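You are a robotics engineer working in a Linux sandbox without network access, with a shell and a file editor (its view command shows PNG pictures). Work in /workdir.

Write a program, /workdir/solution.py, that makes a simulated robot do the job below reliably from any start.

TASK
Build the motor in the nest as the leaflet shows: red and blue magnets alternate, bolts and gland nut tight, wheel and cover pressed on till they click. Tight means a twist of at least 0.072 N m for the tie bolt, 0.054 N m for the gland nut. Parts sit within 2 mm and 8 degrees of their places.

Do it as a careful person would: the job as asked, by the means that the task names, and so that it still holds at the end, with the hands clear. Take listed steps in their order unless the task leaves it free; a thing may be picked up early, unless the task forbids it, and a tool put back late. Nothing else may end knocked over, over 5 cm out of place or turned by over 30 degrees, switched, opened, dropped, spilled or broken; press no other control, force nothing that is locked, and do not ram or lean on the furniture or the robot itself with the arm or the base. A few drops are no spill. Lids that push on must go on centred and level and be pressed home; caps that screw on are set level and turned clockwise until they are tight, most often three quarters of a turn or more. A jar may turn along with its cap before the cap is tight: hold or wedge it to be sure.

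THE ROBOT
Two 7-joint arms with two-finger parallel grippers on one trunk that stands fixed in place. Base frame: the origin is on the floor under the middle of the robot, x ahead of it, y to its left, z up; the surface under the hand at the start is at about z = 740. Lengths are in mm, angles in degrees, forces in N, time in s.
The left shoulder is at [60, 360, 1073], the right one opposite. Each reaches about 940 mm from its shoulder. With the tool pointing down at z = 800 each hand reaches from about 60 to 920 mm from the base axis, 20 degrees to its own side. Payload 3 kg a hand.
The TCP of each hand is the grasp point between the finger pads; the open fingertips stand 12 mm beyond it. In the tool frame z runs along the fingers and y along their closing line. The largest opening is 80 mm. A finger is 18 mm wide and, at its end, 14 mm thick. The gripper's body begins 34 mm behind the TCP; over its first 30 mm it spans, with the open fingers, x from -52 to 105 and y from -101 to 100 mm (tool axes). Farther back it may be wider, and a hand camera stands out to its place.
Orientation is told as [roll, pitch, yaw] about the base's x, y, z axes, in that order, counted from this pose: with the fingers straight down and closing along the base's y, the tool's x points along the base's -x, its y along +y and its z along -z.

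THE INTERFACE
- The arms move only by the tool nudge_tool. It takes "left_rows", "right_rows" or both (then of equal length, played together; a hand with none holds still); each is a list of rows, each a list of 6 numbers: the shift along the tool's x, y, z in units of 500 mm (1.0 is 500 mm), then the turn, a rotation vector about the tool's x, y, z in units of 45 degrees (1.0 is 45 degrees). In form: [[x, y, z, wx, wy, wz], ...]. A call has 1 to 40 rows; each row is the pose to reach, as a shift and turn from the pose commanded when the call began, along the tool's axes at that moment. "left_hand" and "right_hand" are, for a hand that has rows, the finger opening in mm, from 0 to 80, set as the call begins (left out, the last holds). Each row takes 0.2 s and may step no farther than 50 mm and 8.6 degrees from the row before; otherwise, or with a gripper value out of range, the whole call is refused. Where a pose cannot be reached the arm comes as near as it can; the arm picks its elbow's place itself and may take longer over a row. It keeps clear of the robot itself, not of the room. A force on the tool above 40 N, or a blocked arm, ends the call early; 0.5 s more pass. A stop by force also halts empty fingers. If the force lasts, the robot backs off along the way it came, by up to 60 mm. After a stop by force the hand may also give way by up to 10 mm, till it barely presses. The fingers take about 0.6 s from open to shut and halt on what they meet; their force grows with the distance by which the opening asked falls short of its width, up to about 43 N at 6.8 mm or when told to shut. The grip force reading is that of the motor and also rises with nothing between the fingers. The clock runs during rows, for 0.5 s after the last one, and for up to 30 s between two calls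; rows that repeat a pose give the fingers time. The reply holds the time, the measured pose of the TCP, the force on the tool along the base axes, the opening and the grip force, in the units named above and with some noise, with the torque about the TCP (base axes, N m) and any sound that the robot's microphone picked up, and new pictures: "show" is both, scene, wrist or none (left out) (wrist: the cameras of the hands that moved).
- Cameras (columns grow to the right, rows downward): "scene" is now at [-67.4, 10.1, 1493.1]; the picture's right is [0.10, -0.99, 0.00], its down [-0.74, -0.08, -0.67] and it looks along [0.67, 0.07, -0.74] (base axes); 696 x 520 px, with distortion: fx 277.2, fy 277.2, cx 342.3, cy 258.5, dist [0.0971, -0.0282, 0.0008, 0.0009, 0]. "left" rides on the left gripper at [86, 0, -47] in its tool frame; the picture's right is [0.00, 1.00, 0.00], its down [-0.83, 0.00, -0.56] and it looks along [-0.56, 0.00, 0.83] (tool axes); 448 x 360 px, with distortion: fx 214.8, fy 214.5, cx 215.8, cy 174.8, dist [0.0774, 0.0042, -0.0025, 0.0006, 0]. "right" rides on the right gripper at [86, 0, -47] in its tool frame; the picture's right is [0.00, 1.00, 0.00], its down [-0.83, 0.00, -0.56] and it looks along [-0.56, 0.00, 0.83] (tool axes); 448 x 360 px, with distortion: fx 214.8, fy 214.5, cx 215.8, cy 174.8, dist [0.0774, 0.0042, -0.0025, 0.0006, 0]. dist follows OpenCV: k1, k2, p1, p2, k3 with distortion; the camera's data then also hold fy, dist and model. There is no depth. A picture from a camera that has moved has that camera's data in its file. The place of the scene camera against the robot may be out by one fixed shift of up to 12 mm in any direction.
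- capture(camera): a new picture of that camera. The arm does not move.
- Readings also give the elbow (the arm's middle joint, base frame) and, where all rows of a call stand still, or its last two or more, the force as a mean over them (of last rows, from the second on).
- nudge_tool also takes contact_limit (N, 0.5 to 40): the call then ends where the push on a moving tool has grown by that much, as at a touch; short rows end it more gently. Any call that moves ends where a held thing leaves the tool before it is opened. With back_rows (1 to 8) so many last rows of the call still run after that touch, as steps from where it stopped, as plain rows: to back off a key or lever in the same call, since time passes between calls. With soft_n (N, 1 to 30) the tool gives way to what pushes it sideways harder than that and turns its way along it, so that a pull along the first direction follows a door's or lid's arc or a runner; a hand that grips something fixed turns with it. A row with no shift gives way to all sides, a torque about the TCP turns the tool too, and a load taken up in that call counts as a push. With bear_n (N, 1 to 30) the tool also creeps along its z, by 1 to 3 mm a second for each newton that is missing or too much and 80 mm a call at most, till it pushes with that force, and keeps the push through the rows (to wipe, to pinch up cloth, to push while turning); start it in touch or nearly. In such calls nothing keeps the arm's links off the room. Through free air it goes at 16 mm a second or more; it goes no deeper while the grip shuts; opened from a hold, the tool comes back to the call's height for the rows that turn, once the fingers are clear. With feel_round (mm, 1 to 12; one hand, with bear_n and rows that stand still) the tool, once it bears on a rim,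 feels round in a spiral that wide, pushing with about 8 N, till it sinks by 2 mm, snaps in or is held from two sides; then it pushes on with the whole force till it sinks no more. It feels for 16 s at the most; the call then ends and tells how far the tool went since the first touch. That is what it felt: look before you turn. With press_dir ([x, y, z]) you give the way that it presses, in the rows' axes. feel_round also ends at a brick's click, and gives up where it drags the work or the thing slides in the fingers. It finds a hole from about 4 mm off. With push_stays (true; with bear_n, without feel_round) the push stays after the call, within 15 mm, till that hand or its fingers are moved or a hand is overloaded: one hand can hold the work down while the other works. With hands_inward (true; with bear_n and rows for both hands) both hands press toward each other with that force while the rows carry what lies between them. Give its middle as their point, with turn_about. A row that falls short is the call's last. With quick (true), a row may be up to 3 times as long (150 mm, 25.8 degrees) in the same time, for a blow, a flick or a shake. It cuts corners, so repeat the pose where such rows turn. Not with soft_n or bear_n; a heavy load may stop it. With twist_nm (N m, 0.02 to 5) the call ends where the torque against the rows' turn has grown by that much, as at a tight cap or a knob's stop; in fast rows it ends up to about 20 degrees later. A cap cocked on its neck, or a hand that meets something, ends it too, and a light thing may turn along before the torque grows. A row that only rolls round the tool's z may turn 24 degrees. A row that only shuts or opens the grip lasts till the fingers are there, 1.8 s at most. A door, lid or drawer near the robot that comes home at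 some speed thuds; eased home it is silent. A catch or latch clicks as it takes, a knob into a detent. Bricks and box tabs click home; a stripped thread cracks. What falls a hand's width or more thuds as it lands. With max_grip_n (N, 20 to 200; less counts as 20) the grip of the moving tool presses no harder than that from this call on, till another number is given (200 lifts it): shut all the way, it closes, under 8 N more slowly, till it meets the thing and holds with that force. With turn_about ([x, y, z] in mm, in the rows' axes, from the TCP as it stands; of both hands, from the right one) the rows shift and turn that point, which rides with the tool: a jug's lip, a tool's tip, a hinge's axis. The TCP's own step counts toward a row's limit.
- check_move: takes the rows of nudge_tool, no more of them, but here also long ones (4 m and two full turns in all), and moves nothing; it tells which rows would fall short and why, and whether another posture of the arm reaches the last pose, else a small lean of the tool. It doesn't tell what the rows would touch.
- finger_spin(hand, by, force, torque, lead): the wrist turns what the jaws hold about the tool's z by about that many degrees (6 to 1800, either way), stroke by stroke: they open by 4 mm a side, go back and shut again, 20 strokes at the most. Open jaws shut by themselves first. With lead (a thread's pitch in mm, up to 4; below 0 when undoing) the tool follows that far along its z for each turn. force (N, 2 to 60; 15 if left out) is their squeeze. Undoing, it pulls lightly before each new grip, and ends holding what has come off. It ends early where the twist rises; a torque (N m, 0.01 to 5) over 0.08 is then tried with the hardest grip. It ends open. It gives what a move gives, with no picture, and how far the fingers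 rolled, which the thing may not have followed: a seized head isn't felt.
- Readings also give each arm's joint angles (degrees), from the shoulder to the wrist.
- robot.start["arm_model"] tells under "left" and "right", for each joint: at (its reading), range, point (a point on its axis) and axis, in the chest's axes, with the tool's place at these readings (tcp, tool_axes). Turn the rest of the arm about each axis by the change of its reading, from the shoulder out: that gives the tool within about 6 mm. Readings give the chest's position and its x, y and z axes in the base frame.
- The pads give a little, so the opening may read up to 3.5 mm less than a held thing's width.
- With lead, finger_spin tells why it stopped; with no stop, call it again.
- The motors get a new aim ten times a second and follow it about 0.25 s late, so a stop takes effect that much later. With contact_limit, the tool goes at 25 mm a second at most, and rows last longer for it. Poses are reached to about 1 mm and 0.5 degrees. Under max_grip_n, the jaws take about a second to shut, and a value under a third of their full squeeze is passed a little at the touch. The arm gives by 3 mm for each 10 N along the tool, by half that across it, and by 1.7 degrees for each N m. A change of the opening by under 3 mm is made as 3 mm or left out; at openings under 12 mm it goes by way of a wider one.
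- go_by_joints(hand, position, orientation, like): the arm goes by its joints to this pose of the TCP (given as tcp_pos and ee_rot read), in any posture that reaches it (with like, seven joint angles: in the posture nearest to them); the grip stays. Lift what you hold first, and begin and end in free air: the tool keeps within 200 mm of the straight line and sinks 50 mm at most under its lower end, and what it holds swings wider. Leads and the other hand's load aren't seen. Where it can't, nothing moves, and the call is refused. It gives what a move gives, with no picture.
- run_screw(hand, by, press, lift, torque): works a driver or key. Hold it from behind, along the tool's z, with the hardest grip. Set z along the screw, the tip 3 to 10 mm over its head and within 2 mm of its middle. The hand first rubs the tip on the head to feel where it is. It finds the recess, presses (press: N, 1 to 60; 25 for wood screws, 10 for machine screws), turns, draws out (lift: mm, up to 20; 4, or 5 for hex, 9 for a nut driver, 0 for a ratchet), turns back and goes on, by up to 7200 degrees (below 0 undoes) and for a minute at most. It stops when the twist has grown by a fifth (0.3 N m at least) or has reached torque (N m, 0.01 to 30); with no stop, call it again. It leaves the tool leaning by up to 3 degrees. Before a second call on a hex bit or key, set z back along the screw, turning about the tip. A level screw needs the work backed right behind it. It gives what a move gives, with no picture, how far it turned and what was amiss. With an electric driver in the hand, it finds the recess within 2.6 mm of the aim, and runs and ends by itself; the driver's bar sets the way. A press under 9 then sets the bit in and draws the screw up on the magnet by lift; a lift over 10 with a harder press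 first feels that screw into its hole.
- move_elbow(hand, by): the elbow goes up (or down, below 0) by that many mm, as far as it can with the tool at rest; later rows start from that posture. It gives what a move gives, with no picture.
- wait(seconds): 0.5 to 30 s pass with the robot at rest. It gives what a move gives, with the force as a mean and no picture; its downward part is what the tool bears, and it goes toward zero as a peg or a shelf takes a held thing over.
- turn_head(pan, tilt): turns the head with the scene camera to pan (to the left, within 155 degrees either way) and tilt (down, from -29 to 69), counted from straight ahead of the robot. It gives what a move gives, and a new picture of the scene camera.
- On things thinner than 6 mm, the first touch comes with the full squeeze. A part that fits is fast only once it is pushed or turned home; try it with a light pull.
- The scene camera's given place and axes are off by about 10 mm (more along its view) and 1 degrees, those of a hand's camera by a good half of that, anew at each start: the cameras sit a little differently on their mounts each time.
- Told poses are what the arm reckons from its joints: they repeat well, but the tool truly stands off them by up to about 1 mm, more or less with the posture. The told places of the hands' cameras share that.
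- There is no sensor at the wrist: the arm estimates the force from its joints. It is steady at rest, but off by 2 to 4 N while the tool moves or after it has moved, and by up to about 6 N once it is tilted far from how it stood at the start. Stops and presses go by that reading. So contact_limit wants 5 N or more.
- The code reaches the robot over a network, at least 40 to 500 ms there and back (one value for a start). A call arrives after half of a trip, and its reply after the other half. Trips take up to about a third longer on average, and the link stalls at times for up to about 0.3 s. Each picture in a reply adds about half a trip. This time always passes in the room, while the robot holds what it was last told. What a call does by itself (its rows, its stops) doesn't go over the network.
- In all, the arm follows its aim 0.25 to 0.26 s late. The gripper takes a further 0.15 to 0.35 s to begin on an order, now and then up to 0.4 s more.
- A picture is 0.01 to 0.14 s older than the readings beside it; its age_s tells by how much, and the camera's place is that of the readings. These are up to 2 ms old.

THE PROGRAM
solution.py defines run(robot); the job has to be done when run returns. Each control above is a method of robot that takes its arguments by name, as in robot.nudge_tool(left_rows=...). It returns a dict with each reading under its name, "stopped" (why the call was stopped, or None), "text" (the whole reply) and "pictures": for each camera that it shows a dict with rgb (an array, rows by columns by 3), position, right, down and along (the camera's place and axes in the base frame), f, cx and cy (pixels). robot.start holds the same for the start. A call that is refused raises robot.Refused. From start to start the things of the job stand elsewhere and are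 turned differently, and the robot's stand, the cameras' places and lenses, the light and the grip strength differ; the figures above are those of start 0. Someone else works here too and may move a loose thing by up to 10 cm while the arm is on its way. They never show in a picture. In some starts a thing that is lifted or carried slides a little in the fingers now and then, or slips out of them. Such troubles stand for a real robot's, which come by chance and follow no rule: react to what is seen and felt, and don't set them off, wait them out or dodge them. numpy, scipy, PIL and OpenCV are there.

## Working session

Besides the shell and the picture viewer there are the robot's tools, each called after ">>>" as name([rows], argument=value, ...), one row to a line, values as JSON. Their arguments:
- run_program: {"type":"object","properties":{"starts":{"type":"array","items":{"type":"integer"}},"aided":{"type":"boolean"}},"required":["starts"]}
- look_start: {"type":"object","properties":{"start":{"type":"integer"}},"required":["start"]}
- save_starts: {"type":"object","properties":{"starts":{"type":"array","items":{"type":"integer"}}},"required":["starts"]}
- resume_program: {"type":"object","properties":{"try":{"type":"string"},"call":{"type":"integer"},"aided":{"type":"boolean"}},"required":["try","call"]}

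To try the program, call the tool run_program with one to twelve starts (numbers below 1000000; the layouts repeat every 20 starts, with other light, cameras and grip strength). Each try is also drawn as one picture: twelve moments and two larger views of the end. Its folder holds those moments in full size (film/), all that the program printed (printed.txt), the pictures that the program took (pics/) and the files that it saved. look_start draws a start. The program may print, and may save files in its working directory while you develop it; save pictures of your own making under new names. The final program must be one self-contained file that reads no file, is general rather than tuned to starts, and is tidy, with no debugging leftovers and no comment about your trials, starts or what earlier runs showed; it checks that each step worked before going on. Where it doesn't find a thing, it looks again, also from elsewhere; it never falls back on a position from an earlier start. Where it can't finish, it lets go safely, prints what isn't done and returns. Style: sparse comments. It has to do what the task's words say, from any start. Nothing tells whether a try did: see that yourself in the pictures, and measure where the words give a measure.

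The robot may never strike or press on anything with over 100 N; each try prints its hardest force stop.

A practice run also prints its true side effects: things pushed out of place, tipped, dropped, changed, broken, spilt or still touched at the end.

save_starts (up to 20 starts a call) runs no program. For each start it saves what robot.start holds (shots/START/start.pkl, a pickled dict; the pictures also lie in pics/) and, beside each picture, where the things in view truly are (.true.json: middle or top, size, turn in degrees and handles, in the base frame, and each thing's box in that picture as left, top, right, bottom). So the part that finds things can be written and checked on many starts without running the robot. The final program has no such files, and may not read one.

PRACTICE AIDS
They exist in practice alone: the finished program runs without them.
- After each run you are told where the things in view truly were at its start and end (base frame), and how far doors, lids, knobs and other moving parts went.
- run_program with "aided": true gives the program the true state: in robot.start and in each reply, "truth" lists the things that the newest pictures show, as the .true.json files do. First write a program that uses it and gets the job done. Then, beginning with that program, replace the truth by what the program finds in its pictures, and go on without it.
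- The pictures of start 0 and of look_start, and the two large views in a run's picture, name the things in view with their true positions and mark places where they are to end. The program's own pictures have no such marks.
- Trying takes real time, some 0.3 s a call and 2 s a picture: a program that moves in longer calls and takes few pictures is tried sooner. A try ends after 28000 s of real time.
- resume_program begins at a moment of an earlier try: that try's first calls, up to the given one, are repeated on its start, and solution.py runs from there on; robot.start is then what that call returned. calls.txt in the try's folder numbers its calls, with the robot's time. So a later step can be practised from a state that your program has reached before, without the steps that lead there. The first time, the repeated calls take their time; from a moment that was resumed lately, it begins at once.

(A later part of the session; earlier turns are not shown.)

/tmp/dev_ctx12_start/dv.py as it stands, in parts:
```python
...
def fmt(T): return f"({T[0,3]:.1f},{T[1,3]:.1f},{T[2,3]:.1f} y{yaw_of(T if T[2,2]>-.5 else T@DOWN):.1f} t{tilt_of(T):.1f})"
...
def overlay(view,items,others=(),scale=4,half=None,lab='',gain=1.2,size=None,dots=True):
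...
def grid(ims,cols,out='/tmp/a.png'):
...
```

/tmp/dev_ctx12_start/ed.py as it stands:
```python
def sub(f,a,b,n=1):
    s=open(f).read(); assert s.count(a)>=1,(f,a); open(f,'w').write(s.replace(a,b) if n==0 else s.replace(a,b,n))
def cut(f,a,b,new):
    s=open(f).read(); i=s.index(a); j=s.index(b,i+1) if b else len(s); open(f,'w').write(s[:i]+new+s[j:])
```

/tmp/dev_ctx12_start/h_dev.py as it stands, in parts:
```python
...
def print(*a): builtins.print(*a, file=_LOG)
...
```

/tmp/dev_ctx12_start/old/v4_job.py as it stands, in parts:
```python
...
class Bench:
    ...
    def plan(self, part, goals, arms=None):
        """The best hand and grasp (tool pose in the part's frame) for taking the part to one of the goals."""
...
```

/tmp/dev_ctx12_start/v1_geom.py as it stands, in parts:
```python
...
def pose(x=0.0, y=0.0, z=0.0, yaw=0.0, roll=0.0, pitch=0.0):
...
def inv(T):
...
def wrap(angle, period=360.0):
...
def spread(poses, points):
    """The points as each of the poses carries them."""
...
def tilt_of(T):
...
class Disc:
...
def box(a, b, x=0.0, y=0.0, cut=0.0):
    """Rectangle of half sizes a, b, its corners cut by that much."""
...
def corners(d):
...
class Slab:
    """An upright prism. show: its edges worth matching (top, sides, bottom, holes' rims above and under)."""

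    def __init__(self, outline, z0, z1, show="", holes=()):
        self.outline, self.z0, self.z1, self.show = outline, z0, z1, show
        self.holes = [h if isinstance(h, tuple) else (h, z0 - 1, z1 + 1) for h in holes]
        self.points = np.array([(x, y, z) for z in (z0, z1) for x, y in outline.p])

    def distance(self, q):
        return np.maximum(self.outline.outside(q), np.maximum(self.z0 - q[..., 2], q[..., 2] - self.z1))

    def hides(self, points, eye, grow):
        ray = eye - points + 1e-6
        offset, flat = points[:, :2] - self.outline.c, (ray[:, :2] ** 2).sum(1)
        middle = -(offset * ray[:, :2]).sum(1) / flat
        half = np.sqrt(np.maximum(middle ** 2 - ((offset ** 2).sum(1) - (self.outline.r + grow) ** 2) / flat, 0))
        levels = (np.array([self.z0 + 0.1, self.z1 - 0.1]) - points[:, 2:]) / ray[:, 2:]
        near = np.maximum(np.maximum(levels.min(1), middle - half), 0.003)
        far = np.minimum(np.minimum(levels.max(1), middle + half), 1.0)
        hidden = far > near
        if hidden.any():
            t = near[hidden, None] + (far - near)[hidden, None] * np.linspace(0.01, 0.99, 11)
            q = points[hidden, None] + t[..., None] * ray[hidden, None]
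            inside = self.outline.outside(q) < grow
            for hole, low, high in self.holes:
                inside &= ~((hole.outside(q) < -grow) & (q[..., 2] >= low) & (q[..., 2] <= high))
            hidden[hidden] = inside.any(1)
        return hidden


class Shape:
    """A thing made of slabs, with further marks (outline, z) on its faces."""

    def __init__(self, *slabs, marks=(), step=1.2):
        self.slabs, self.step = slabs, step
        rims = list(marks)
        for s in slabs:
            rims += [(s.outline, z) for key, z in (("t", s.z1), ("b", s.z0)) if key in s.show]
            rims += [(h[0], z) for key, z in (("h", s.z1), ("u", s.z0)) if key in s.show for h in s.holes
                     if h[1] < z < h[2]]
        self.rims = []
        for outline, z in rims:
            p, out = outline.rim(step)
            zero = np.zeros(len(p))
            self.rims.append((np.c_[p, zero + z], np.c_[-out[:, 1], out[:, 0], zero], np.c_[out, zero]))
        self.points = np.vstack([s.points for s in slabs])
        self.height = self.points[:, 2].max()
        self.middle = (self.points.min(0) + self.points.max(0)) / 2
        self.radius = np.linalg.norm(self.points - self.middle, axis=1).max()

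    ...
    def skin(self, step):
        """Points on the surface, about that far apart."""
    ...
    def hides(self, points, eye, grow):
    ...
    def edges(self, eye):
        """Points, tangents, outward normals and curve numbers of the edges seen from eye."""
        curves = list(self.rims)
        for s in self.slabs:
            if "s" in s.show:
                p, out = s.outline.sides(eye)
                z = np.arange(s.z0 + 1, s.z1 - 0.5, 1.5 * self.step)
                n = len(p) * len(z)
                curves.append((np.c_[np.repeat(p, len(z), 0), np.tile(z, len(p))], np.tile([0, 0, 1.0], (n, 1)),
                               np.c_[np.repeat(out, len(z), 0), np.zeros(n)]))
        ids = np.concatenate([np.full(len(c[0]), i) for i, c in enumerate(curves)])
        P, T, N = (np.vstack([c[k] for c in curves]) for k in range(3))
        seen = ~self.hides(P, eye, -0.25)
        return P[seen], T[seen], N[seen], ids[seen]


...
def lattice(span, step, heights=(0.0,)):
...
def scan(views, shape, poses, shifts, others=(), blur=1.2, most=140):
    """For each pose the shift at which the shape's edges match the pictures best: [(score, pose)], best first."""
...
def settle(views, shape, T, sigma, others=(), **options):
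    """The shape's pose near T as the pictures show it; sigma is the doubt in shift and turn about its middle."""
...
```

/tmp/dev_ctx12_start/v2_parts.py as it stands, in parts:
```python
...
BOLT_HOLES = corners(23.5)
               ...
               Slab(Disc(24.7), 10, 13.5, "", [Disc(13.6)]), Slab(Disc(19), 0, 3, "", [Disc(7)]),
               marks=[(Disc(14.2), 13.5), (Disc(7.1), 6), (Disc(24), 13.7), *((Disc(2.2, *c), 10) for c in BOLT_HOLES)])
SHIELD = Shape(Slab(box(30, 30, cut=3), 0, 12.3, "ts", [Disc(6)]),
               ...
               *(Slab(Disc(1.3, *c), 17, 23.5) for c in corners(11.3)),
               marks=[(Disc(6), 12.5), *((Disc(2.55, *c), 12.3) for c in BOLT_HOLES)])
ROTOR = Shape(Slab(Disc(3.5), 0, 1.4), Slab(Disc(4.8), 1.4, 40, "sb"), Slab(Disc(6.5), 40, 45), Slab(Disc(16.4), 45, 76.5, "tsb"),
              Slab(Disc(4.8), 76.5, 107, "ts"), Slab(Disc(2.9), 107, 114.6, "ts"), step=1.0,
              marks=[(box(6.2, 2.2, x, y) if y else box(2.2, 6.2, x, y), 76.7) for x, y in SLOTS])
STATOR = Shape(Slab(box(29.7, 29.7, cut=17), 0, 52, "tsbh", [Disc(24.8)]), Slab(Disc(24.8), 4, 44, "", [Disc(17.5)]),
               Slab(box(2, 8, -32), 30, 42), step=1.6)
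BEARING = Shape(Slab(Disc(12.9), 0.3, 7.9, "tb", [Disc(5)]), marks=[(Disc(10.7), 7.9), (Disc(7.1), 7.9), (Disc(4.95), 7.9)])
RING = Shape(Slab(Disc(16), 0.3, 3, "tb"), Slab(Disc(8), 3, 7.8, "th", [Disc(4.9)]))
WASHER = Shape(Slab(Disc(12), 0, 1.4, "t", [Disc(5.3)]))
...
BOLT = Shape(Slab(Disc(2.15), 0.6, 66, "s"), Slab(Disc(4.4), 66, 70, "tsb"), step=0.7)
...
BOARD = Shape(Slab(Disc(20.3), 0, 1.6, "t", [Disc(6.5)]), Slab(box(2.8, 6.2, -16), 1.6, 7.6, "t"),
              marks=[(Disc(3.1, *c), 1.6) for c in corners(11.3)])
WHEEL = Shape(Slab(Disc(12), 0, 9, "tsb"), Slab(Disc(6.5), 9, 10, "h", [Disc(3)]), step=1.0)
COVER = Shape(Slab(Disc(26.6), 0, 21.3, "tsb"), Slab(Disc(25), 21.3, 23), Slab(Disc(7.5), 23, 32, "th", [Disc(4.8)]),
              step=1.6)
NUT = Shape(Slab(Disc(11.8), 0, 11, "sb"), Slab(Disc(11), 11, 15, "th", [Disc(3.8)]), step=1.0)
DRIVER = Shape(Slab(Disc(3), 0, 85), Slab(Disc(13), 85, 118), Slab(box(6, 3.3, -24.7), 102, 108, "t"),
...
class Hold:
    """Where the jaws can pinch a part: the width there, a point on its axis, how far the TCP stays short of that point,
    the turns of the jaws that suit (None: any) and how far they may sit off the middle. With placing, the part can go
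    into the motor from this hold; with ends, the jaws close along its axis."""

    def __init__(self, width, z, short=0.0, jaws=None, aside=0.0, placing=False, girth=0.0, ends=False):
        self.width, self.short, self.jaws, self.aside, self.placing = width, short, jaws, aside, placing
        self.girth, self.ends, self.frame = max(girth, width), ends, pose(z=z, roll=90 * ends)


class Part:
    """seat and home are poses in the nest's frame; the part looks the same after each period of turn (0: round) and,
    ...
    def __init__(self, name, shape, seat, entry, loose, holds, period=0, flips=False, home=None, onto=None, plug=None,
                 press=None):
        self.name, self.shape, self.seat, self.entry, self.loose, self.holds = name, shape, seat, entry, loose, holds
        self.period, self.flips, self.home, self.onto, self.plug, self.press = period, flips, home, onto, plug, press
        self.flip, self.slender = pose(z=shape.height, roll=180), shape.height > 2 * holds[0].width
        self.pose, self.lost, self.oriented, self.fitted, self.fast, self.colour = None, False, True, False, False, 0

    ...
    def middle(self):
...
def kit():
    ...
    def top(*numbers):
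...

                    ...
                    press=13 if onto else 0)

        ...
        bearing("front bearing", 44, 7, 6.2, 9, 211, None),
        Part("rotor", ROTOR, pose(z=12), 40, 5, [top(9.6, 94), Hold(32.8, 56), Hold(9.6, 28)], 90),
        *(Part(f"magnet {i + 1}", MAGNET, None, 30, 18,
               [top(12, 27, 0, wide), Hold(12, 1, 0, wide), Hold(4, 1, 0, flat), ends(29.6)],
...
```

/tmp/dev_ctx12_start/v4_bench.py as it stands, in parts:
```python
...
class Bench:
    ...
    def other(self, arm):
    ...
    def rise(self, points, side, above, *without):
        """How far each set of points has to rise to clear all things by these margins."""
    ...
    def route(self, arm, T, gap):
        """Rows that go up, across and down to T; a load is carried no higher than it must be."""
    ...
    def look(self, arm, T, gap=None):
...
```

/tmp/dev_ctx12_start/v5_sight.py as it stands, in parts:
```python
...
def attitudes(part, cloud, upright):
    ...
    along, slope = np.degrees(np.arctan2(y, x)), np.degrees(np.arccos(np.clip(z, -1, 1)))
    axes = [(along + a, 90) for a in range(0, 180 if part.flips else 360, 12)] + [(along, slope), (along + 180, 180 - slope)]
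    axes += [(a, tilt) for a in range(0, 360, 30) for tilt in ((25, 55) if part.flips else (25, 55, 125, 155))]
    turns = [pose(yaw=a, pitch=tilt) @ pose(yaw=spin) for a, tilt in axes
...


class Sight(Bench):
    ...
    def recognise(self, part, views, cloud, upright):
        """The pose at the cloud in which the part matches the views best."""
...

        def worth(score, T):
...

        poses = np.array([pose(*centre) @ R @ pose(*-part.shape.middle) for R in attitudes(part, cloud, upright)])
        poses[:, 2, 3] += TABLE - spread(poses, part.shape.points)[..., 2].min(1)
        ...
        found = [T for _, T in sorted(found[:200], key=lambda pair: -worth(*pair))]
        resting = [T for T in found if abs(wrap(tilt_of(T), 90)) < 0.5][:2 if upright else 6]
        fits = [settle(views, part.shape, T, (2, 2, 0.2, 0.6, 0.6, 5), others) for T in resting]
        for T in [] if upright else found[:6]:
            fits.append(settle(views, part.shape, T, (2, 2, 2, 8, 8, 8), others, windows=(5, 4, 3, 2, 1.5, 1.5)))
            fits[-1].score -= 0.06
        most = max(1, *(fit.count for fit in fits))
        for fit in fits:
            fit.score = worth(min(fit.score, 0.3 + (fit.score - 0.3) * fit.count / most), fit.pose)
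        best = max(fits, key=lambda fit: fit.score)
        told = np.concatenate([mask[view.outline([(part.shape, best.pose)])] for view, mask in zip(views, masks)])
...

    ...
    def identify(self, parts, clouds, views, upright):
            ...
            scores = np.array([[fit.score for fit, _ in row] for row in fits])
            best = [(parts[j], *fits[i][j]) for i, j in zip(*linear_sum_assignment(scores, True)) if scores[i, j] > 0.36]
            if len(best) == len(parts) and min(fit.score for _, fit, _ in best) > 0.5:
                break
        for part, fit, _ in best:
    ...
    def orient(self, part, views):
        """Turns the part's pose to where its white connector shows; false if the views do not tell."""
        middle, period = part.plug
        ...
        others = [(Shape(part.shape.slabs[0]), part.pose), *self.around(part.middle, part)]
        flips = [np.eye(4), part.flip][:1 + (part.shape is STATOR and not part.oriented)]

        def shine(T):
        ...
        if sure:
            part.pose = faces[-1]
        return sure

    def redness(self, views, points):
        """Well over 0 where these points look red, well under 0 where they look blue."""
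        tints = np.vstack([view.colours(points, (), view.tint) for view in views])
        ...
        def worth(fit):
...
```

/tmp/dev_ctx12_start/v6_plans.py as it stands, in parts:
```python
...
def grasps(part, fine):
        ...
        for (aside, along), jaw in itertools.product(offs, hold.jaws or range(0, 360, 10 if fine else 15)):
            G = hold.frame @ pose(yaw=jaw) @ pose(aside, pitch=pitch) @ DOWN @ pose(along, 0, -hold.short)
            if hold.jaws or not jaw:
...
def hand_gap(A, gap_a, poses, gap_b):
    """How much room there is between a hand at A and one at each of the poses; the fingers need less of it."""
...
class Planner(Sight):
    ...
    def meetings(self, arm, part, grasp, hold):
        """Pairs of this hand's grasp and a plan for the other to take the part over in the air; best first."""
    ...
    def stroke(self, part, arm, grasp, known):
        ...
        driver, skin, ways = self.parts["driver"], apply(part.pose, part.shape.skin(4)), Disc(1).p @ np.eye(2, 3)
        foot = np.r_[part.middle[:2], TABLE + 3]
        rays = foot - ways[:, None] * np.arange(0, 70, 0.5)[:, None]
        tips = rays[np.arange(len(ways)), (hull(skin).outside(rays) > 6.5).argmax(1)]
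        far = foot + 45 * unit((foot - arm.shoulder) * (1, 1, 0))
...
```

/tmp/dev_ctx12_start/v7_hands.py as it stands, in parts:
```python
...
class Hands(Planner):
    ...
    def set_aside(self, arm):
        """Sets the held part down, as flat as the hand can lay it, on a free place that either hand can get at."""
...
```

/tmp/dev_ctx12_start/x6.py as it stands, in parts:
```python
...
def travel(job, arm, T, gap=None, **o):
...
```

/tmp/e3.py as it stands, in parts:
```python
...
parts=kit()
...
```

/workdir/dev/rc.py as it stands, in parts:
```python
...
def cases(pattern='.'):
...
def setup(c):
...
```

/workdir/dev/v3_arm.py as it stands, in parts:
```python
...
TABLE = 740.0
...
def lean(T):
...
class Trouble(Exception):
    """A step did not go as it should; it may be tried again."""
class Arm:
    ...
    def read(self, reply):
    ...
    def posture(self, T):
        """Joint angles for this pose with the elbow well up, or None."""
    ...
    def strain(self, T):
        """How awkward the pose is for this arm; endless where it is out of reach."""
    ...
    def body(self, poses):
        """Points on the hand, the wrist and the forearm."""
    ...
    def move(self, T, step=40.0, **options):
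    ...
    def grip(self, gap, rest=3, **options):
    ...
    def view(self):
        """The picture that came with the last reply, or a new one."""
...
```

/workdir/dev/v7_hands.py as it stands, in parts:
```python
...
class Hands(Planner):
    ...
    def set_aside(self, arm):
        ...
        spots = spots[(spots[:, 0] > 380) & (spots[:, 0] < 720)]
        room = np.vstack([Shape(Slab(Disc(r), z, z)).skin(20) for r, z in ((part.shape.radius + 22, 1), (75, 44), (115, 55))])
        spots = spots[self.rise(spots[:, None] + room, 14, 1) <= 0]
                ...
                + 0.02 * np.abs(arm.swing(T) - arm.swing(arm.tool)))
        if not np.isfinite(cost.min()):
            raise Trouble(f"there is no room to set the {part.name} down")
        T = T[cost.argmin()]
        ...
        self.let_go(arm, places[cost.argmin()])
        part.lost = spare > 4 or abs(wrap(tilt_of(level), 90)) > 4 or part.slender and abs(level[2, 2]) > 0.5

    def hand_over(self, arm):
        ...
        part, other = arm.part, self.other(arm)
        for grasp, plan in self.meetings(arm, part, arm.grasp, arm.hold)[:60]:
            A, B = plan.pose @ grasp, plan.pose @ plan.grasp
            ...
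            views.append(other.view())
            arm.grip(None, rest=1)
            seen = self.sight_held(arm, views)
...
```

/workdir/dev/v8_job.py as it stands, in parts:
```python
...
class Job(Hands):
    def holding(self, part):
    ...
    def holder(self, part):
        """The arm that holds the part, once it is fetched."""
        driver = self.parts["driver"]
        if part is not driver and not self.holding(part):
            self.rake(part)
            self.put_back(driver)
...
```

View /tmp/a.png

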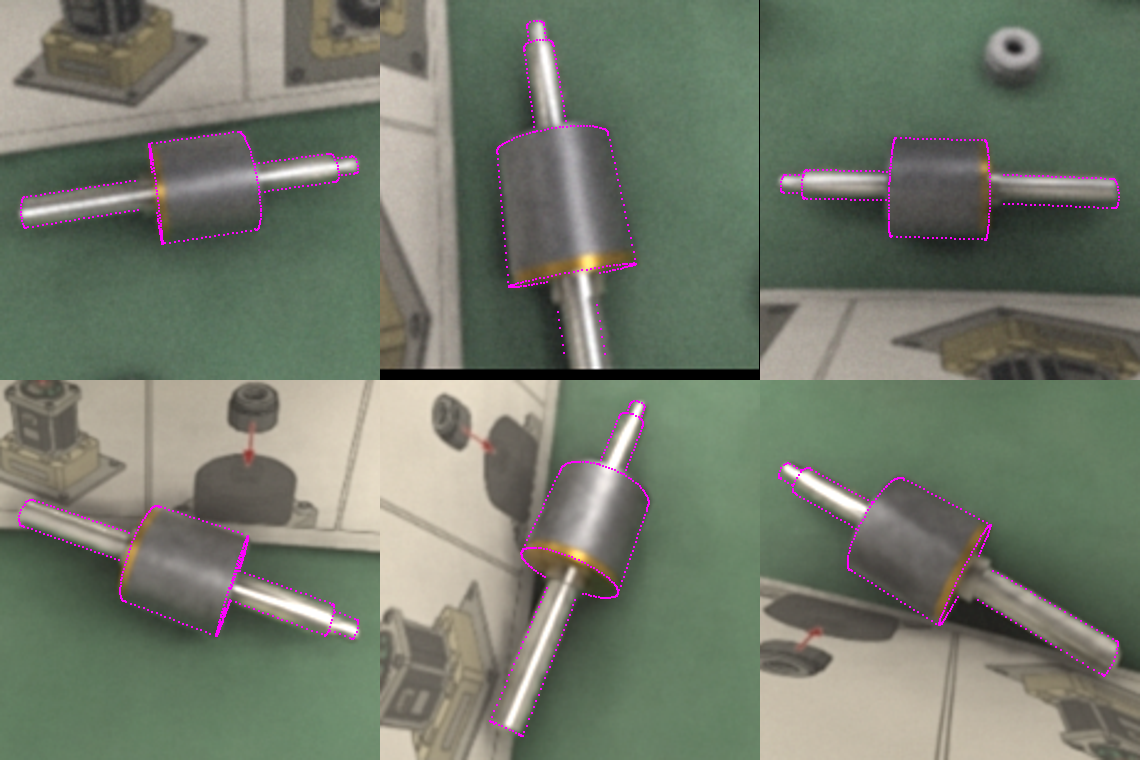

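View /workdir/runs/036_start327/film.png

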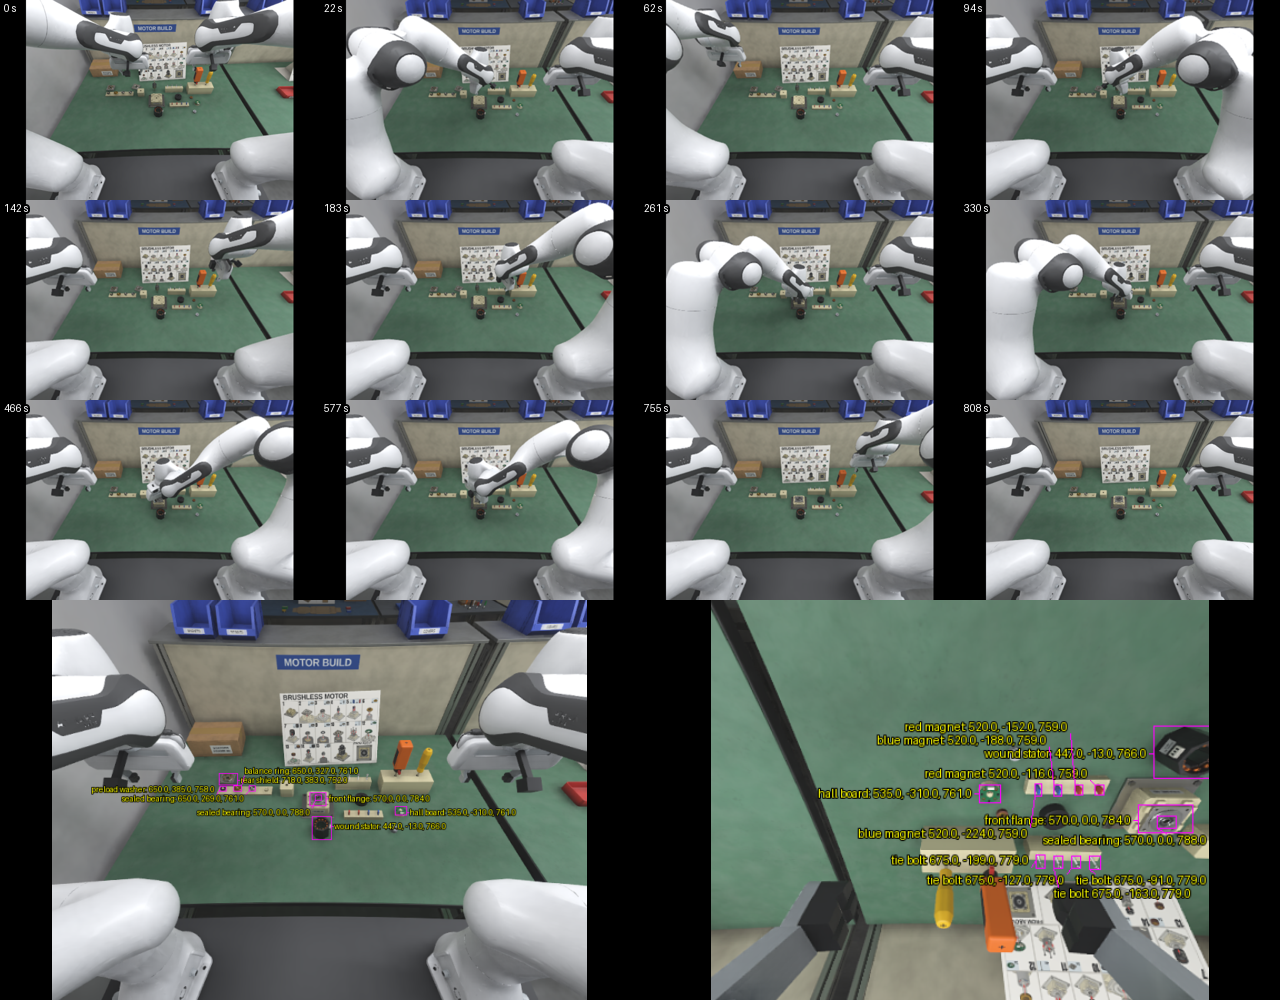

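```bash
cd /workdir/dev; cat > /tmp/e2.py <<'E'
exec(open('/workdir/dev/ed.py').read())
# underside marks
sub('v1_geom.py','''    """A thing made of slabs, with further marks (outline, z) on its faces."""

    def __init__(self, *slabs, marks=(), step=1.2):
        self.slabs, self.step = slabs, step
        rims = list(marks)
''','''    """A thing made of slabs, with further marks (outline, z) on its faces; those in under show only from below."""

    def __init__(self, *slabs, marks=(), under=(), step=1.2):
        self.slabs, self.step, self.unders = slabs, step, len(under)
        rims = [*under, *marks]
''')
sub('v1_geom.py','''            rims += [(h[0], z) for key, z in (("h", s.z1), ("u", s.z0)) if key in s.show for h in s.holes
                     if h[1] < z < h[2]]
''','''            rims += [(hole, s.z1) for hole, low, high in s.holes if "h" in s.show and low < s.z1 < high]
''')
sub('v1_geom.py',"(top, sides, bottom, holes' rims above and under)","(top, sides, bottom, holes' rims)")
sub('v1_geom.py','''        seen = ~self.hides(P, eye, -0.25)
''','''        seen = ~self.hides(P, eye, -0.25) & ((ids >= self.unders) | (eye[2] < 0))
''')
sub('v2_parts.py','''(Disc(24), 13.7), *((Disc(2.2, *c), 10) for c in BOLT_HOLES)])''','''(Disc(24), 13.7), *((Disc(2.2, *c), 10) for c in BOLT_HOLES)],
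               under=[(box(30, 30, cut=3), 3), (Disc(19), 0), (Disc(7), 0), *((Disc(2.2, *c), 3) for c in BOLT_HOLES)])''')
sub('v2_parts.py','''*((Disc(2.55, *c), 12.3) for c in BOLT_HOLES)])''','''*((Disc(2.55, *c), 12.3) for c in BOLT_HOLES)],
               under=[(Disc(13.2), 0), *((Disc(2.55, *c), 0) for c in BOLT_HOLES), (box(30, 30, cut=3), 0)])''')
sub('v2_parts.py','''Slab(box(2, 8, -32), 30, 42), step=1.6)''','''Slab(box(2, 8, -32), 30, 42), under=[(Disc(24.8), 0)], step=1.6)''')
sub('v2_parts.py','''Slab(Disc(8), 3, 7.8, "th", [Disc(4.9)]))''','''Slab(Disc(8), 3, 7.8, "th", [Disc(4.9)]), under=[(Disc(4.9), 0.3)])''')
sub('v2_parts.py','''marks=[(Disc(3.1, *c), 1.6) for c in corners(11.3)])''','''marks=[(Disc(3.1, *c), 1.6) for c in corners(11.3)], under=[(Disc(20.3), 0), (Disc(6.5), 0)])''')
sub('v2_parts.py','''[Disc(4.8)]),
              step=1.6)''','''[Disc(4.8)]),
              under=[(Disc(24.3), 0)], step=1.6)''')
sub('v2_parts.py','''11, 15, "th", [Disc(3.8)]), step=1.0)''','''11, 15, "th", [Disc(3.8)]), under=[(Disc(7.7), 0)], step=1.0)''')
# flipped counterpart
sub('v5_sight.py','''        fits = [settle(views, part.shape, T, (2, 2, 0.2, 0.6, 0.6, 5), others) for T in resting]
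        for T in [] if upright else found[:6]:
            fits.append(settle(views, part.shape, T, (2, 2, 2, 8, 8, 8), others, windows=(5, 4, 3, 2, 1.5, 1.5)))
            fits[-1].score -= 0.06
''','''        fits = [settle(views, part.shape, T, (2, 2, 0.2, 0.6, 0.6, 5), others) for T in resting]
        if not upright:
            fits += [tumbled(T) for T in found[:6]]
            main, T = part.shape.slabs[0], max(fits, key=lambda fit: worth(fit.score, fit.pose)).pose
            for flip in (np.eye(4), pose(z=main.z0 + main.z1, roll=180)):
                spins = [T @ flip @ pose(yaw=a) for a in range(0, part.plug[1] if part.plug else part.period or 1, 10)]
                fits.append(tumbled(scan(views, part.shape, spins, lattice(2, 1, range(-2, 3)), others)[0][1]))
''')
sub('v5_sight.py','''        poses = np.array([pose(*centre) @ R''','''        def tumbled(T):
            fit = settle(views, part.shape, T, (2, 2, 2, 8, 8, 8), others, windows=(5, 4, 3, 2, 1.5, 1.5))
            fit.score -= 0.06
            return fit

        poses = np.array([pose(*centre) @ R''')
sub('v5_sight.py','''            best = [(parts[j], *fits[i][j]) for i, j in zip(*linear_sum_assignment(scores, True)) if scores[i, j] > 0.36]
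''','''            best = [(parts[j], *fits[i][j]) for i, j in zip(*linear_sum_assignment(scores, True))
                    if scores[i, j] > (0.36 if upright else 0.28)]
''')
E
python3 /tmp/e2.py; grep -n '"[tsbh]*u[tsbh]*"' v2_parts.py; export OMP_NUM_THREADS=1; P='.'; (timeout 570 python3 rc.py "$P" 0/2 > /tmp/o1.txt 2>&1 &  timeout 570 python3 rc.py "$P" 1/2 > /tmp/o2.txt 2>&1; wait); cat /tmp/o1.txt /tmp/o2.txt | wc -l;  sort -k3,3 /tmp/o1.txt /tmp/o2.txt | cut -c1-3,10- | awk '{for(i=1;i<=NF;i++){if($i=="was")a=$(i+1); if($i=="now")b=$(i+1)}; if($NF=="BAD"||/ERR/||(a-b)^2>0.001||b<0.45)print}'
```

```text
137
028241 190 ERR ValueError('max() iterable argument is empty')
036329 561 ERR ValueError('max() iterable argument is empty')
036329 273 balance ring was 0.58 t180 | now 0.65 n433 t180 true t180 off 0.8 1.9s 
036338 232 balance ring was 0.60 t164 | now 0.73 n554 t17 true t18 off 0.6 1.8s 
029264 262 bolt 1 was 0.24 t156 | now 0.35 n473 t177 true t10 off 3.6 3.8s BAD
029264 271 bolt 1 was 0.93 t180 | now 0.34 n273 t180 true t10 off 3.4 3.6s BAD
036331 429 bolt 1 was 0.40 t90 | now 0.40 n543 t90 true t88 off 3.3 2.2s 
036331 437 bolt 1 was 0.63 t90 | now 0.38 n538 t90 true t88 off 3.6 2.1s 
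036334 493 bolt 1 was 0.53 t90 | now 0.42 n543 t90 true t88 off 3.4 1.8s 
036334 517 bolt 1 was 0.55 t89 | now 0.55 n543 t89 true t88 off 4.3 1.7s BAD
036334 563 bolt 3 was 0.56 t88 | now 0.56 n528 t88 true t88 off 4.5 1.5s BAD
036334 695 bolt 4 was 0.66 t90 | now 0.61 n541 t88 true t88 off 1.8 1.9s 
036336 481 bolt 1 was 0.54 t90 | now 0.64 n546 t88 true t88 off 1.5 2.7s 
036336 506 bolt 1 was 0.57 t88 | now 0.65 n561 t90 true t88 off 1.5 2.4s 
033310 419 cover was 0.68 t0 | now 0.61 n624 t0 true t0 off 0.9 1.6s 
036328 382 cover was 0.68 t0 | now 0.61 n623 t0 true t0 off 0.5 1.8s 
036329 1086 cover was 0.47 t146 | now 0.52 n773 t144 true t144 off 0.6 2.4s 
036329 1106 cover was 0.46 t146 | now 0.50 n777 t144 true t144 off 0.6 2.5s 
036339 101 driver was 0.24 t179 | now 0.24 n528 t179 true t9 off 30.9 9.5s BAD
036323 116 flange was 0.45 t0 | now 0.70 n1342 t180 true t180 off 0.5 8.8s 
036323 124 flange was 0.45 t0 | now 0.70 n1288 t180 true t180 off 0.3 8.9s 
036323 132 flange was 0.45 t0 | now 0.66 n1339 t180 true t180 off 0.4 9.0s 
036323 140 flange was 0.45 t0 | now 0.72 n1339 t180 true t180 off 0.4 9.0s 
036323 148 flange was 0.45 t0 | now 0.69 n1343 t180 true t180 off 0.4 9.0s 
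036323 162 flange was 0.43 t0 | now 0.67 n1349 t180 true t180 off 0.2 9.0s 
036323 170 flange was 0.45 t0 | now 0.69 n1350 t180 true t180 off 0.4 9.8s 
036323 87 flange was 0.49 t0 | now 0.77 n1294 t180 true t180 off 0.5 4.3s 
036323 95 flange was 0.51 t0 | now 0.76 n1383 t180 true t180 off 0.3 4.3s 
029263 339 gland nut was 0.76 t0 | now 0.69 n363 t0 true t0 off 1.0 1.5s 
029263 355 gland nut was 0.76 t0 | now 0.68 n362 t0 true t0 off 0.6 1.6s 
036334 772 hall board was 0.59 t154 | now 0.54 n577 t151 true t29 off 5.5 4.2s BAD
036336 586 hall board was 0.67 t157 | now 0.63 n580 t152 true t28 off 5.7 4.1s BAD
028240 126 magnet 1 was 0.71 t97 | now 0.57 n391 t89 true t90 off 2.5 1.7s 
028240 193 magnet 1 was 0.68 t100 | now 0.55 n376 t91 true t90 off 2.1 2.2s 
028240 212 magnet 1 was 0.74 t90 | now 0.62 n393 t90 true t90 off 1.4 2.2s 
028242 166 magnet 3 was 0.72 t90 | now 0.57 n378 t90 true t90 off 0.5 1.7s 
028242 210 magnet 3 was 0.75 t90 | now 0.61 n372 t90 true t90 off 0.5 2.1s 
028242 229 magnet 3 was 0.73 t90 | now 0.57 n375 t90 true t90 off 0.3 2.2s 
028242 245 magnet 3 was 0.74 t90 | now 0.57 n376 t90 true t90 off 0.7 2.2s 
028243 154 magnet 1 was 0.73 t93 | now 0.56 n390 t90 true t90 off 1.7 1.7s 
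028243 188 magnet 1 was 0.90 t90 | now 0.71 n377 t90 true t90 off 0.5 1.7s 
028243 227 magnet 1 was 0.89 t90 | now 0.72 n377 t90 true t90 off 0.4 1.7s 
028244 125 magnet 1 was 0.74 t92 | now 0.61 n388 t90 true t90 off 2.1 1.8s 
028244 188 magnet 1 was 0.79 t91 | now 0.64 n390 t92 true t90 off 2.2 2.2s 
028244 214 magnet 1 was 0.77 t92 | now 0.62 n390 t89 true t90 off 2.3 2.2s 
028245 133 magnet 1 was 0.75 t91 | now 0.64 n388 t91 true t90 off 3.0 1.8s 
028245 148 magnet 1 was 0.69 t91 | now 0.57 n390 t89 true t90 off 2.9 1.7s 
028246 121 magnet 1 was 0.70 t96 | now 0.58 n391 t91 true t90 off 2.4 1.8s 
028246 169 magnet 1 was 0.72 t90 | now 0.67 n397 t90 true t90 off 0.6 1.8s 
028246 214 magnet 1 was 0.71 t95 | now 0.57 n392 t92 true t90 off 2.4 1.8s 
028246 224 magnet 1 was 0.72 t90 | now 0.57 n387 t91 true t90 off 2.3 1.8s 
028248 120 magnet 1 was 0.81 t94 | now 0.74 n390 t90 true t90 off 2.4 1.8s 
028248 176 magnet 1 was 0.76 t90 | now 0.67 n401 t90 true t90 off 0.9 1.8s 
028249 134 magnet 1 was 0.73 t92 | now 0.57 n334 t91 true t90 off 2.7 1.8s 
028249 153 magnet 1 was 0.74 t91 | now 0.55 n368 t87 true t90 off 2.8 1.8s 
028249 169 magnet 1 was 0.75 t91 | now 0.56 n369 t89 true t90 off 2.2 1.8s 
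028249 186 magnet 1 was 0.76 t91 | now 0.61 n390 t91 true t90 off 2.6 1.8s 
02836 133 magnet 1 was 0.77 t102 | now 0.66 n388 t73 true t75 off 2.6 2.3s 
02836 155 magnet 1 was 0.82 t91 | now 0.63 n387 t88 true t90 off 1.7 2.2s 
036326 131 rotor was 0.39 t89 | now 0.40 n1045 t91 true t90 off 1.3 5.1s 
036331 107 rotor was 0.35 t91 | now 0.35 n974 t91 true t90 off 2.6 4.6s 
036331 99 rotor was 0.32 t90 | now 0.33 n1043 t91 true t90 off 2.3 4.7s 
036334 106 rotor was 0.35 t89 | now 0.36 n1031 t91 true t90 off 0.7 3.3s 
036334 127 rotor was 0.38 t89 | now 0.38 n1011 t89 true t90 off 0.9 3.6s 
036334 149 rotor was 0.42 t90 | now 0.41 n1037 t90 true t90 off 0.5 4.0s 
036337 119 rotor was 0.31 t91 | now 0.31 n1124 t91 true t90 off 6.8 4.2s BAD
036337 131 rotor was 0.36 t90 | now 0.36 n876 t90 true t90 off 0.9 3.9s 
036337 159 rotor was 0.33 t91 | now 0.34 n1121 t91 true t90 off 7.0 4.1s BAD
036337 203 rotor was 0.33 t90 | now 0.33 n1129 t90 true t90 off 6.7 4.0s BAD
033310 244 shield was 0.47 t1 | now 0.73 n1517 t10 true t10 off 1.4 7.2s 
033310 252 shield was 0.48 t1 | now 0.74 n1517 t10 true t10 off 1.3 7.1s 
036336 370 stator was 0.76 t0 | now 0.76 n882 t0 true t0 off 4.4 2.7s BAD
033312 470 wheel was 0.08 t90 | now 0.08 n371 t97 true t0 off 102.4 0.9s BAD
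```

```bash
cd /workdir/dev; cat > /tmp/a1.py <<'E'
__name__='x'; exec(open('/workdir/dev/rc.py').read())
C={(c['run'][-3:],c['n']):c for c in cases('bolt|driver')}
ims=[]
for key in (('264',262),('339',101),('331',437)):
    c=C[key]; job,part,vs,cloud=setup(c); f=job.recognise(part,vs,cloud,False); print(c,f.score,f.count,len(cloud),fmt(inv(job.nest)@f.pose))
    ims+=[overlay(v,[(part.shape,f.pose)],size=380,gain=1.2) for i,v in enumerate(vs)]
grid(ims,3)
E
python3 /tmp/a1.py
```

```text
{'run': '029_start264', 'n': 262, 'name': 'bolt 1', 'score': 0.24, 'tilt': 156.3, 'centre': array([22., 32., 80.]), 'true': 10} 0.35081479054879866 473 36 (26.3,33.4,116.5 y180.0 t176.6)
{'run': '036_start339', 'n': 101, 'name': 'driver', 'score': 0.24, 'tilt': 179.0, 'centre': array([  89., -205.,  151.]), 'true': 9} 0.2444806406183159 528 8992 (92.6,-196.9,291.0 y-13.6 t179.0)
{'run': '036_start331', 'n': 437, 'name': 'bolt 1', 'score': 0.63, 'tilt': 89.6, 'centre': array([ 92., -21.,   3.]), 'true': 88} 0.38103198584730896 538 220 (107.0,-53.4,4.2 y109.4 t89.7)
```

View /tmp/a.png

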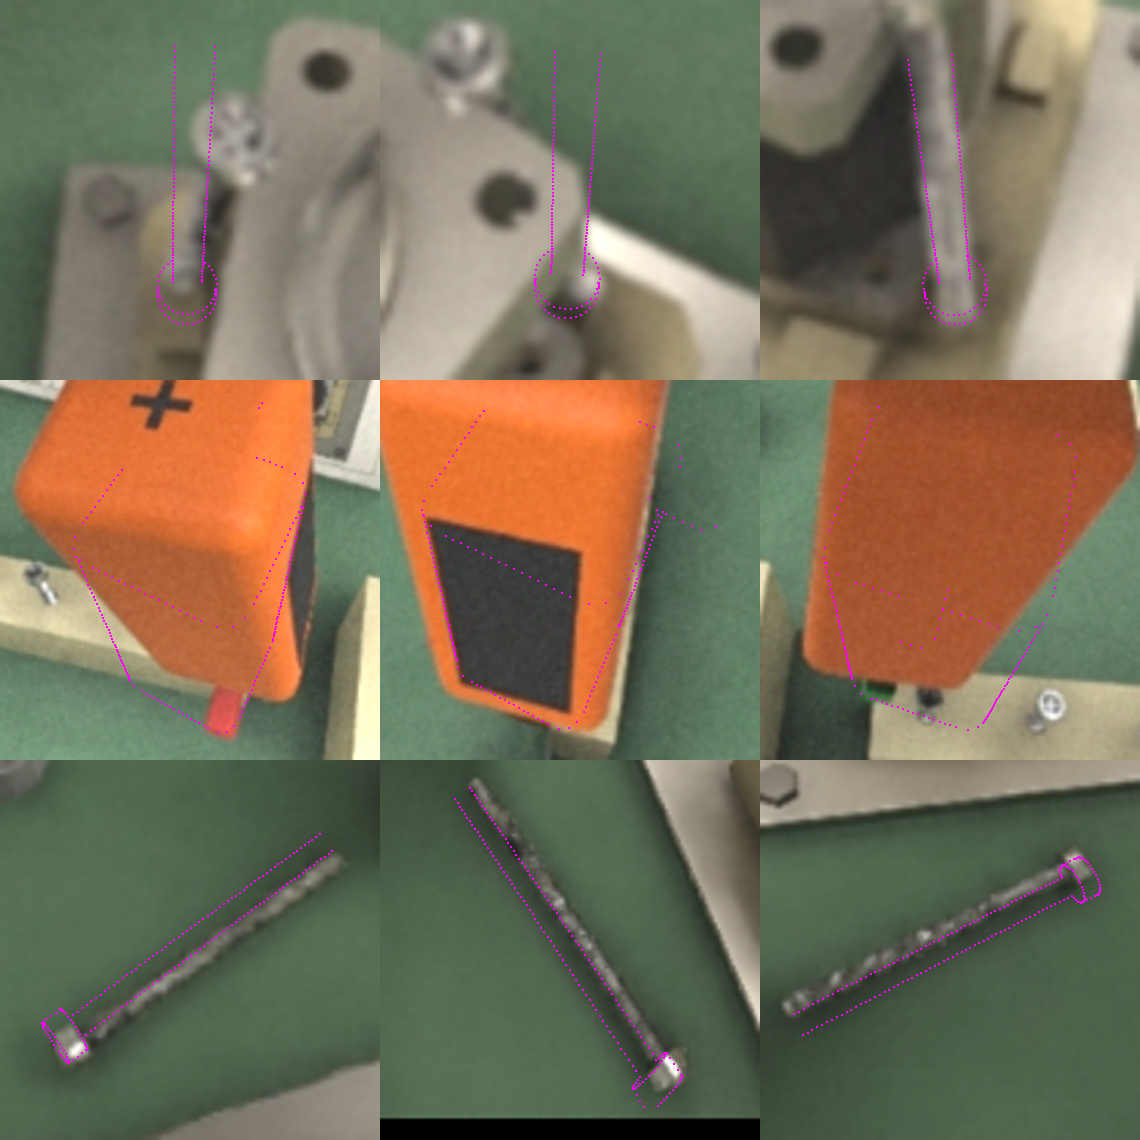

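```bash
cd /workdir/dev; cat > /tmp/e3.py <<'E'
exec(open('/workdir/dev/ed.py').read())
sub('v2_parts.py','''under=[(Disc(20.3), 0), (Disc(6.5), 0)])''','''
              under=[(Disc(20.3), 0), (Disc(6.5), 0), *((Disc(3.1, *c), 0) for c in corners(11.3))])''')
sub('v2_parts.py','''corners(11.3)], \n''','''corners(11.3)],\n''')
sub('v2_parts.py','''        self.flip, self.slender = pose(z=shape.height, roll=180), shape.height > 2 * holds[0].width
''','''        self.flip, self.slender = pose(z=shape.slabs[0].z0 + shape.slabs[0].z1, roll=180), shape.height > 2 * holds[0].width
''')
sub('v5_sight.py','''            main, T = part.shape.slabs[0], max(fits, key=lambda fit: worth(fit.score, fit.pose)).pose
            for flip in (np.eye(4), pose(z=main.z0 + main.z1, roll=180)):
                spins = [T @ flip @ pose(yaw=a) for a in range(0, part.plug[1] if part.plug else part.period or 1, 10)]
''','''            best = max(fits, key=lambda fit: worth(fit.score, fit.pose)).pose
            for T in (best, best @ part.flip):
                spins = [T @ pose(yaw=a) for a in range(0, part.plug[1] if part.plug else part.period or 1, 10)]
''')
sub('v5_sight.py','''    axes = [(along + a, 90) for a in range(0, 180 if part.flips else 360, 12)] + [(along, slope), (along + 180, 180 - slope)]
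''','''    axes = [(along + a, 88.2 if part.shape is BOLT else 90) for a in range(0, 180 if part.flips else 360, 12)]
    axes += [(along, slope), (along + 180, 180 - slope)]
''')
sub('v5_sight.py','''if abs(wrap(tilt_of(T), 90)) < 0.5][:2''','''if abs(wrap(tilt_of(T), 90)) < 2][:2''')
sub('v5_sight.py','''        flips = [np.eye(4), part.flip][:1 + (part.shape is STATOR and not part.oriented)]
''','''        flips = [np.eye(4)] if part.oriented else [np.eye(4), part.flip]
''')
sub('v5_sight.py','''            part.pose = faces[-1]
        return sure
''','''            part.pose = faces[-1]
        elif least and part.shape is BOARD and not part.oriented:
            part.pose = faces[-1] @ part.flip
        return sure
''')
sub('v5_sight.py','''        """Turns the part's pose to where its white connector shows; false if the views do not tell."""''',
 '''        """Turns the part's pose to where its white connector shows; false if the views do not tell. A board that shows none
        lies upside down."""''')
# core-ends hold
sub('v2_parts.py','''    into the motor from this hold; with ends, the jaws close along its axis."""

    def __init__(self, width, z, short=0.0, jaws=None, aside=0.0, placing=False, girth=0.0, ends=False):
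        self.width, self.short, self.jaws, self.aside, self.placing = width, short, jaws, aside, placing
''','''    into the motor from this hold; with ends, the jaws close along its axis, out from it by that much."""

    def __init__(self, width, z, short=0.0, jaws=None, aside=0.0, placing=False, girth=0.0, ends=False, out=0.0):
        self.width, self.short, self.jaws, self.aside, self.placing, self.out = width, short, jaws, aside, placing, out
''')
sub('v2_parts.py','''        Part("rotor", ROTOR, pose(z=12), 40, 5, [top(9.6, 94), Hold(32.8, 56), Hold(9.6, 28)], 90),''',
'''        Part("rotor", ROTOR, pose(z=12), 40, 5,
             [top(9.6, 94), Hold(32.8, 56), Hold(9.6, 28), Hold(31.5, 60.7, 8, flat, ends=True, out=12)], 90),''')
sub('v6_plans.py','pose(along, 0, -hold.short)','pose(along, 0, -hold.short - hold.out)')
# strokes across long parts only
sub('v6_plans.py','''        foot = np.r_[part.middle[:2], TABLE + 3]
''','''        foot = np.r_[part.middle[:2], TABLE + 3]
        ways = ways[np.abs(ways @ part.pose[:3, 2]) < (0.65 if part.shape.height > 60 else 2)]
''')
# holder
sub('v8_job.py','''        driver = self.parts["driver"]
        if part is not driver and not self.holding(part):
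''','''        driver, arm = self.parts["driver"], self.holding(part)
        if arm and not (arm.hold.placing and lean(arm.grasp) < 45):
            self.set_aside(arm)
        if part is not driver and not self.holding(part):
''')
sub('v8_job.py','''        """The arm that holds the part, once it is fetched."""''','''        """The arm that holds the part from above, once it is fetched."""''')
sub('v7_hands.py','''for r, z in ((part.shape.radius + 22, 1), (75, 44), (115, 55))])''','''for r, z in ((min(85, part.shape.radius + 22), 1), (75, 44), (115, 55))])''')
sub('v7_hands.py','''        if not np.isfinite(cost.min()):
            raise Trouble(f"there is no room''','''        cost[self.rise(spread(places, part.shape.skin(8)), 12, -1) > 0] = np.inf
        if not np.isfinite(cost.min()):
            raise Trouble(f"there is no room''')
sub('v7_hands.py','''        part.lost = spare > 4 or abs(wrap(tilt_of(level), 90)) > 4 or part.slender and abs(level[2, 2]) > 0.5
''','''        unsteady = spare > 4 or abs(wrap(tilt_of(level), 90)) > 4 or part.slender and abs(level[2, 2]) > 0.5
        part.lost = unsteady or not part.oriented
''')
# stereo first view
cut('v7_hands.py','''        for grasp, plan in self.meetings(arm, part, arm.grasp, arm.hold)[:60]:''','''            arm.grip(None, rest=1)''','''        for (grasp, plan), turn in itertools.product(self.meetings(arm, part, arm.grasp, arm.hold)[:60], (50, -50, 0)):
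            A, B = plan.pose @ grasp, plan.pose @ plan.grasp
            askance, behind = (B @ pose(z=-110, yaw=yaw) for yaw in (turn * part.slender, 0))
            if (np.isfinite(other.strain(askance)) and self.rise(other.body([askance]), 20, 18, part)[0] <= 0
                    and all(a.posture(T) is not None for a, T in ((arm, A), (other, B), (other, behind), (other, askance)))
                    and hand_gap(A, arm.gap, self.route(other, askance, 80), 80).min() > 25):
                break
        else:
            return False
        arm.grasp = arm.taken = grasp
        self.travel(arm, A, rest=2)
        try:
            views = [self.look(other, askance, 80)]
            other.move(behind, gap=plan.opening)
            other.move(B @ pose(z=-35), step=20, rest=3, show=True)
            views.append(other.view())
''')
E
python3 /tmp/e3.py; grep -n "\.flip\b" v*.py; python3 - <<'E'
exec(open('/workdir/dev/dv.py').read())
for k,p in kit().items(): print(k, p.flip[2,3], p.shape.height, p.flips)
E
```

```text
v2_parts.py:81:        self.flip, self.slender = pose(z=shape.slabs[0].z0 + shape.slabs[0].z1, roll=180), shape.height > 2 * holds[0].width
v5_sight.py:188:            for T in (best, best @ part.flip):
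v5_sight.py:238:        flips = [np.eye(4)] if part.oriented else [np.eye(4), part.flip]
v5_sight.py:250:            part.pose = faces[-1] @ part.flip
v6_plans.py:49:        return [P, P @ part.flip] if part.flips else [P]
v6_plans.py:123:        for mine, i in itertools.product([grasp, part.flip @ grasp][:1 + part.flips], straight):
flange 13.0 13.5 False
front bearing 8.200000000000001 7.9 True
rotor 1.4 114.6 False
magnet 1 29.599999999999998 29.6 True
magnet 2 29.599999999999998 29.6 True
magnet 3 29.599999999999998 29.6 True
magnet 4 29.599999999999998 29.6 True
balance ring 3.3 7.8 False
stator 52.0 52.0 False
rear bearing 8.200000000000001 7.9 True
washer 1.4 1.4 True
shield 12.3 23.5 False
bolt 1 66.6 70.0 False
bolt 2 66.6 70.0 False
bolt 3 66.6 70.0 False
bolt 4 66.6 70.0 False
driver 85.0 221.0 False
hall board 1.6 7.6 False
wheel 9.0 10.0 True
cover 21.3 32.0 False
gland nut 11.0 15.0 False
```

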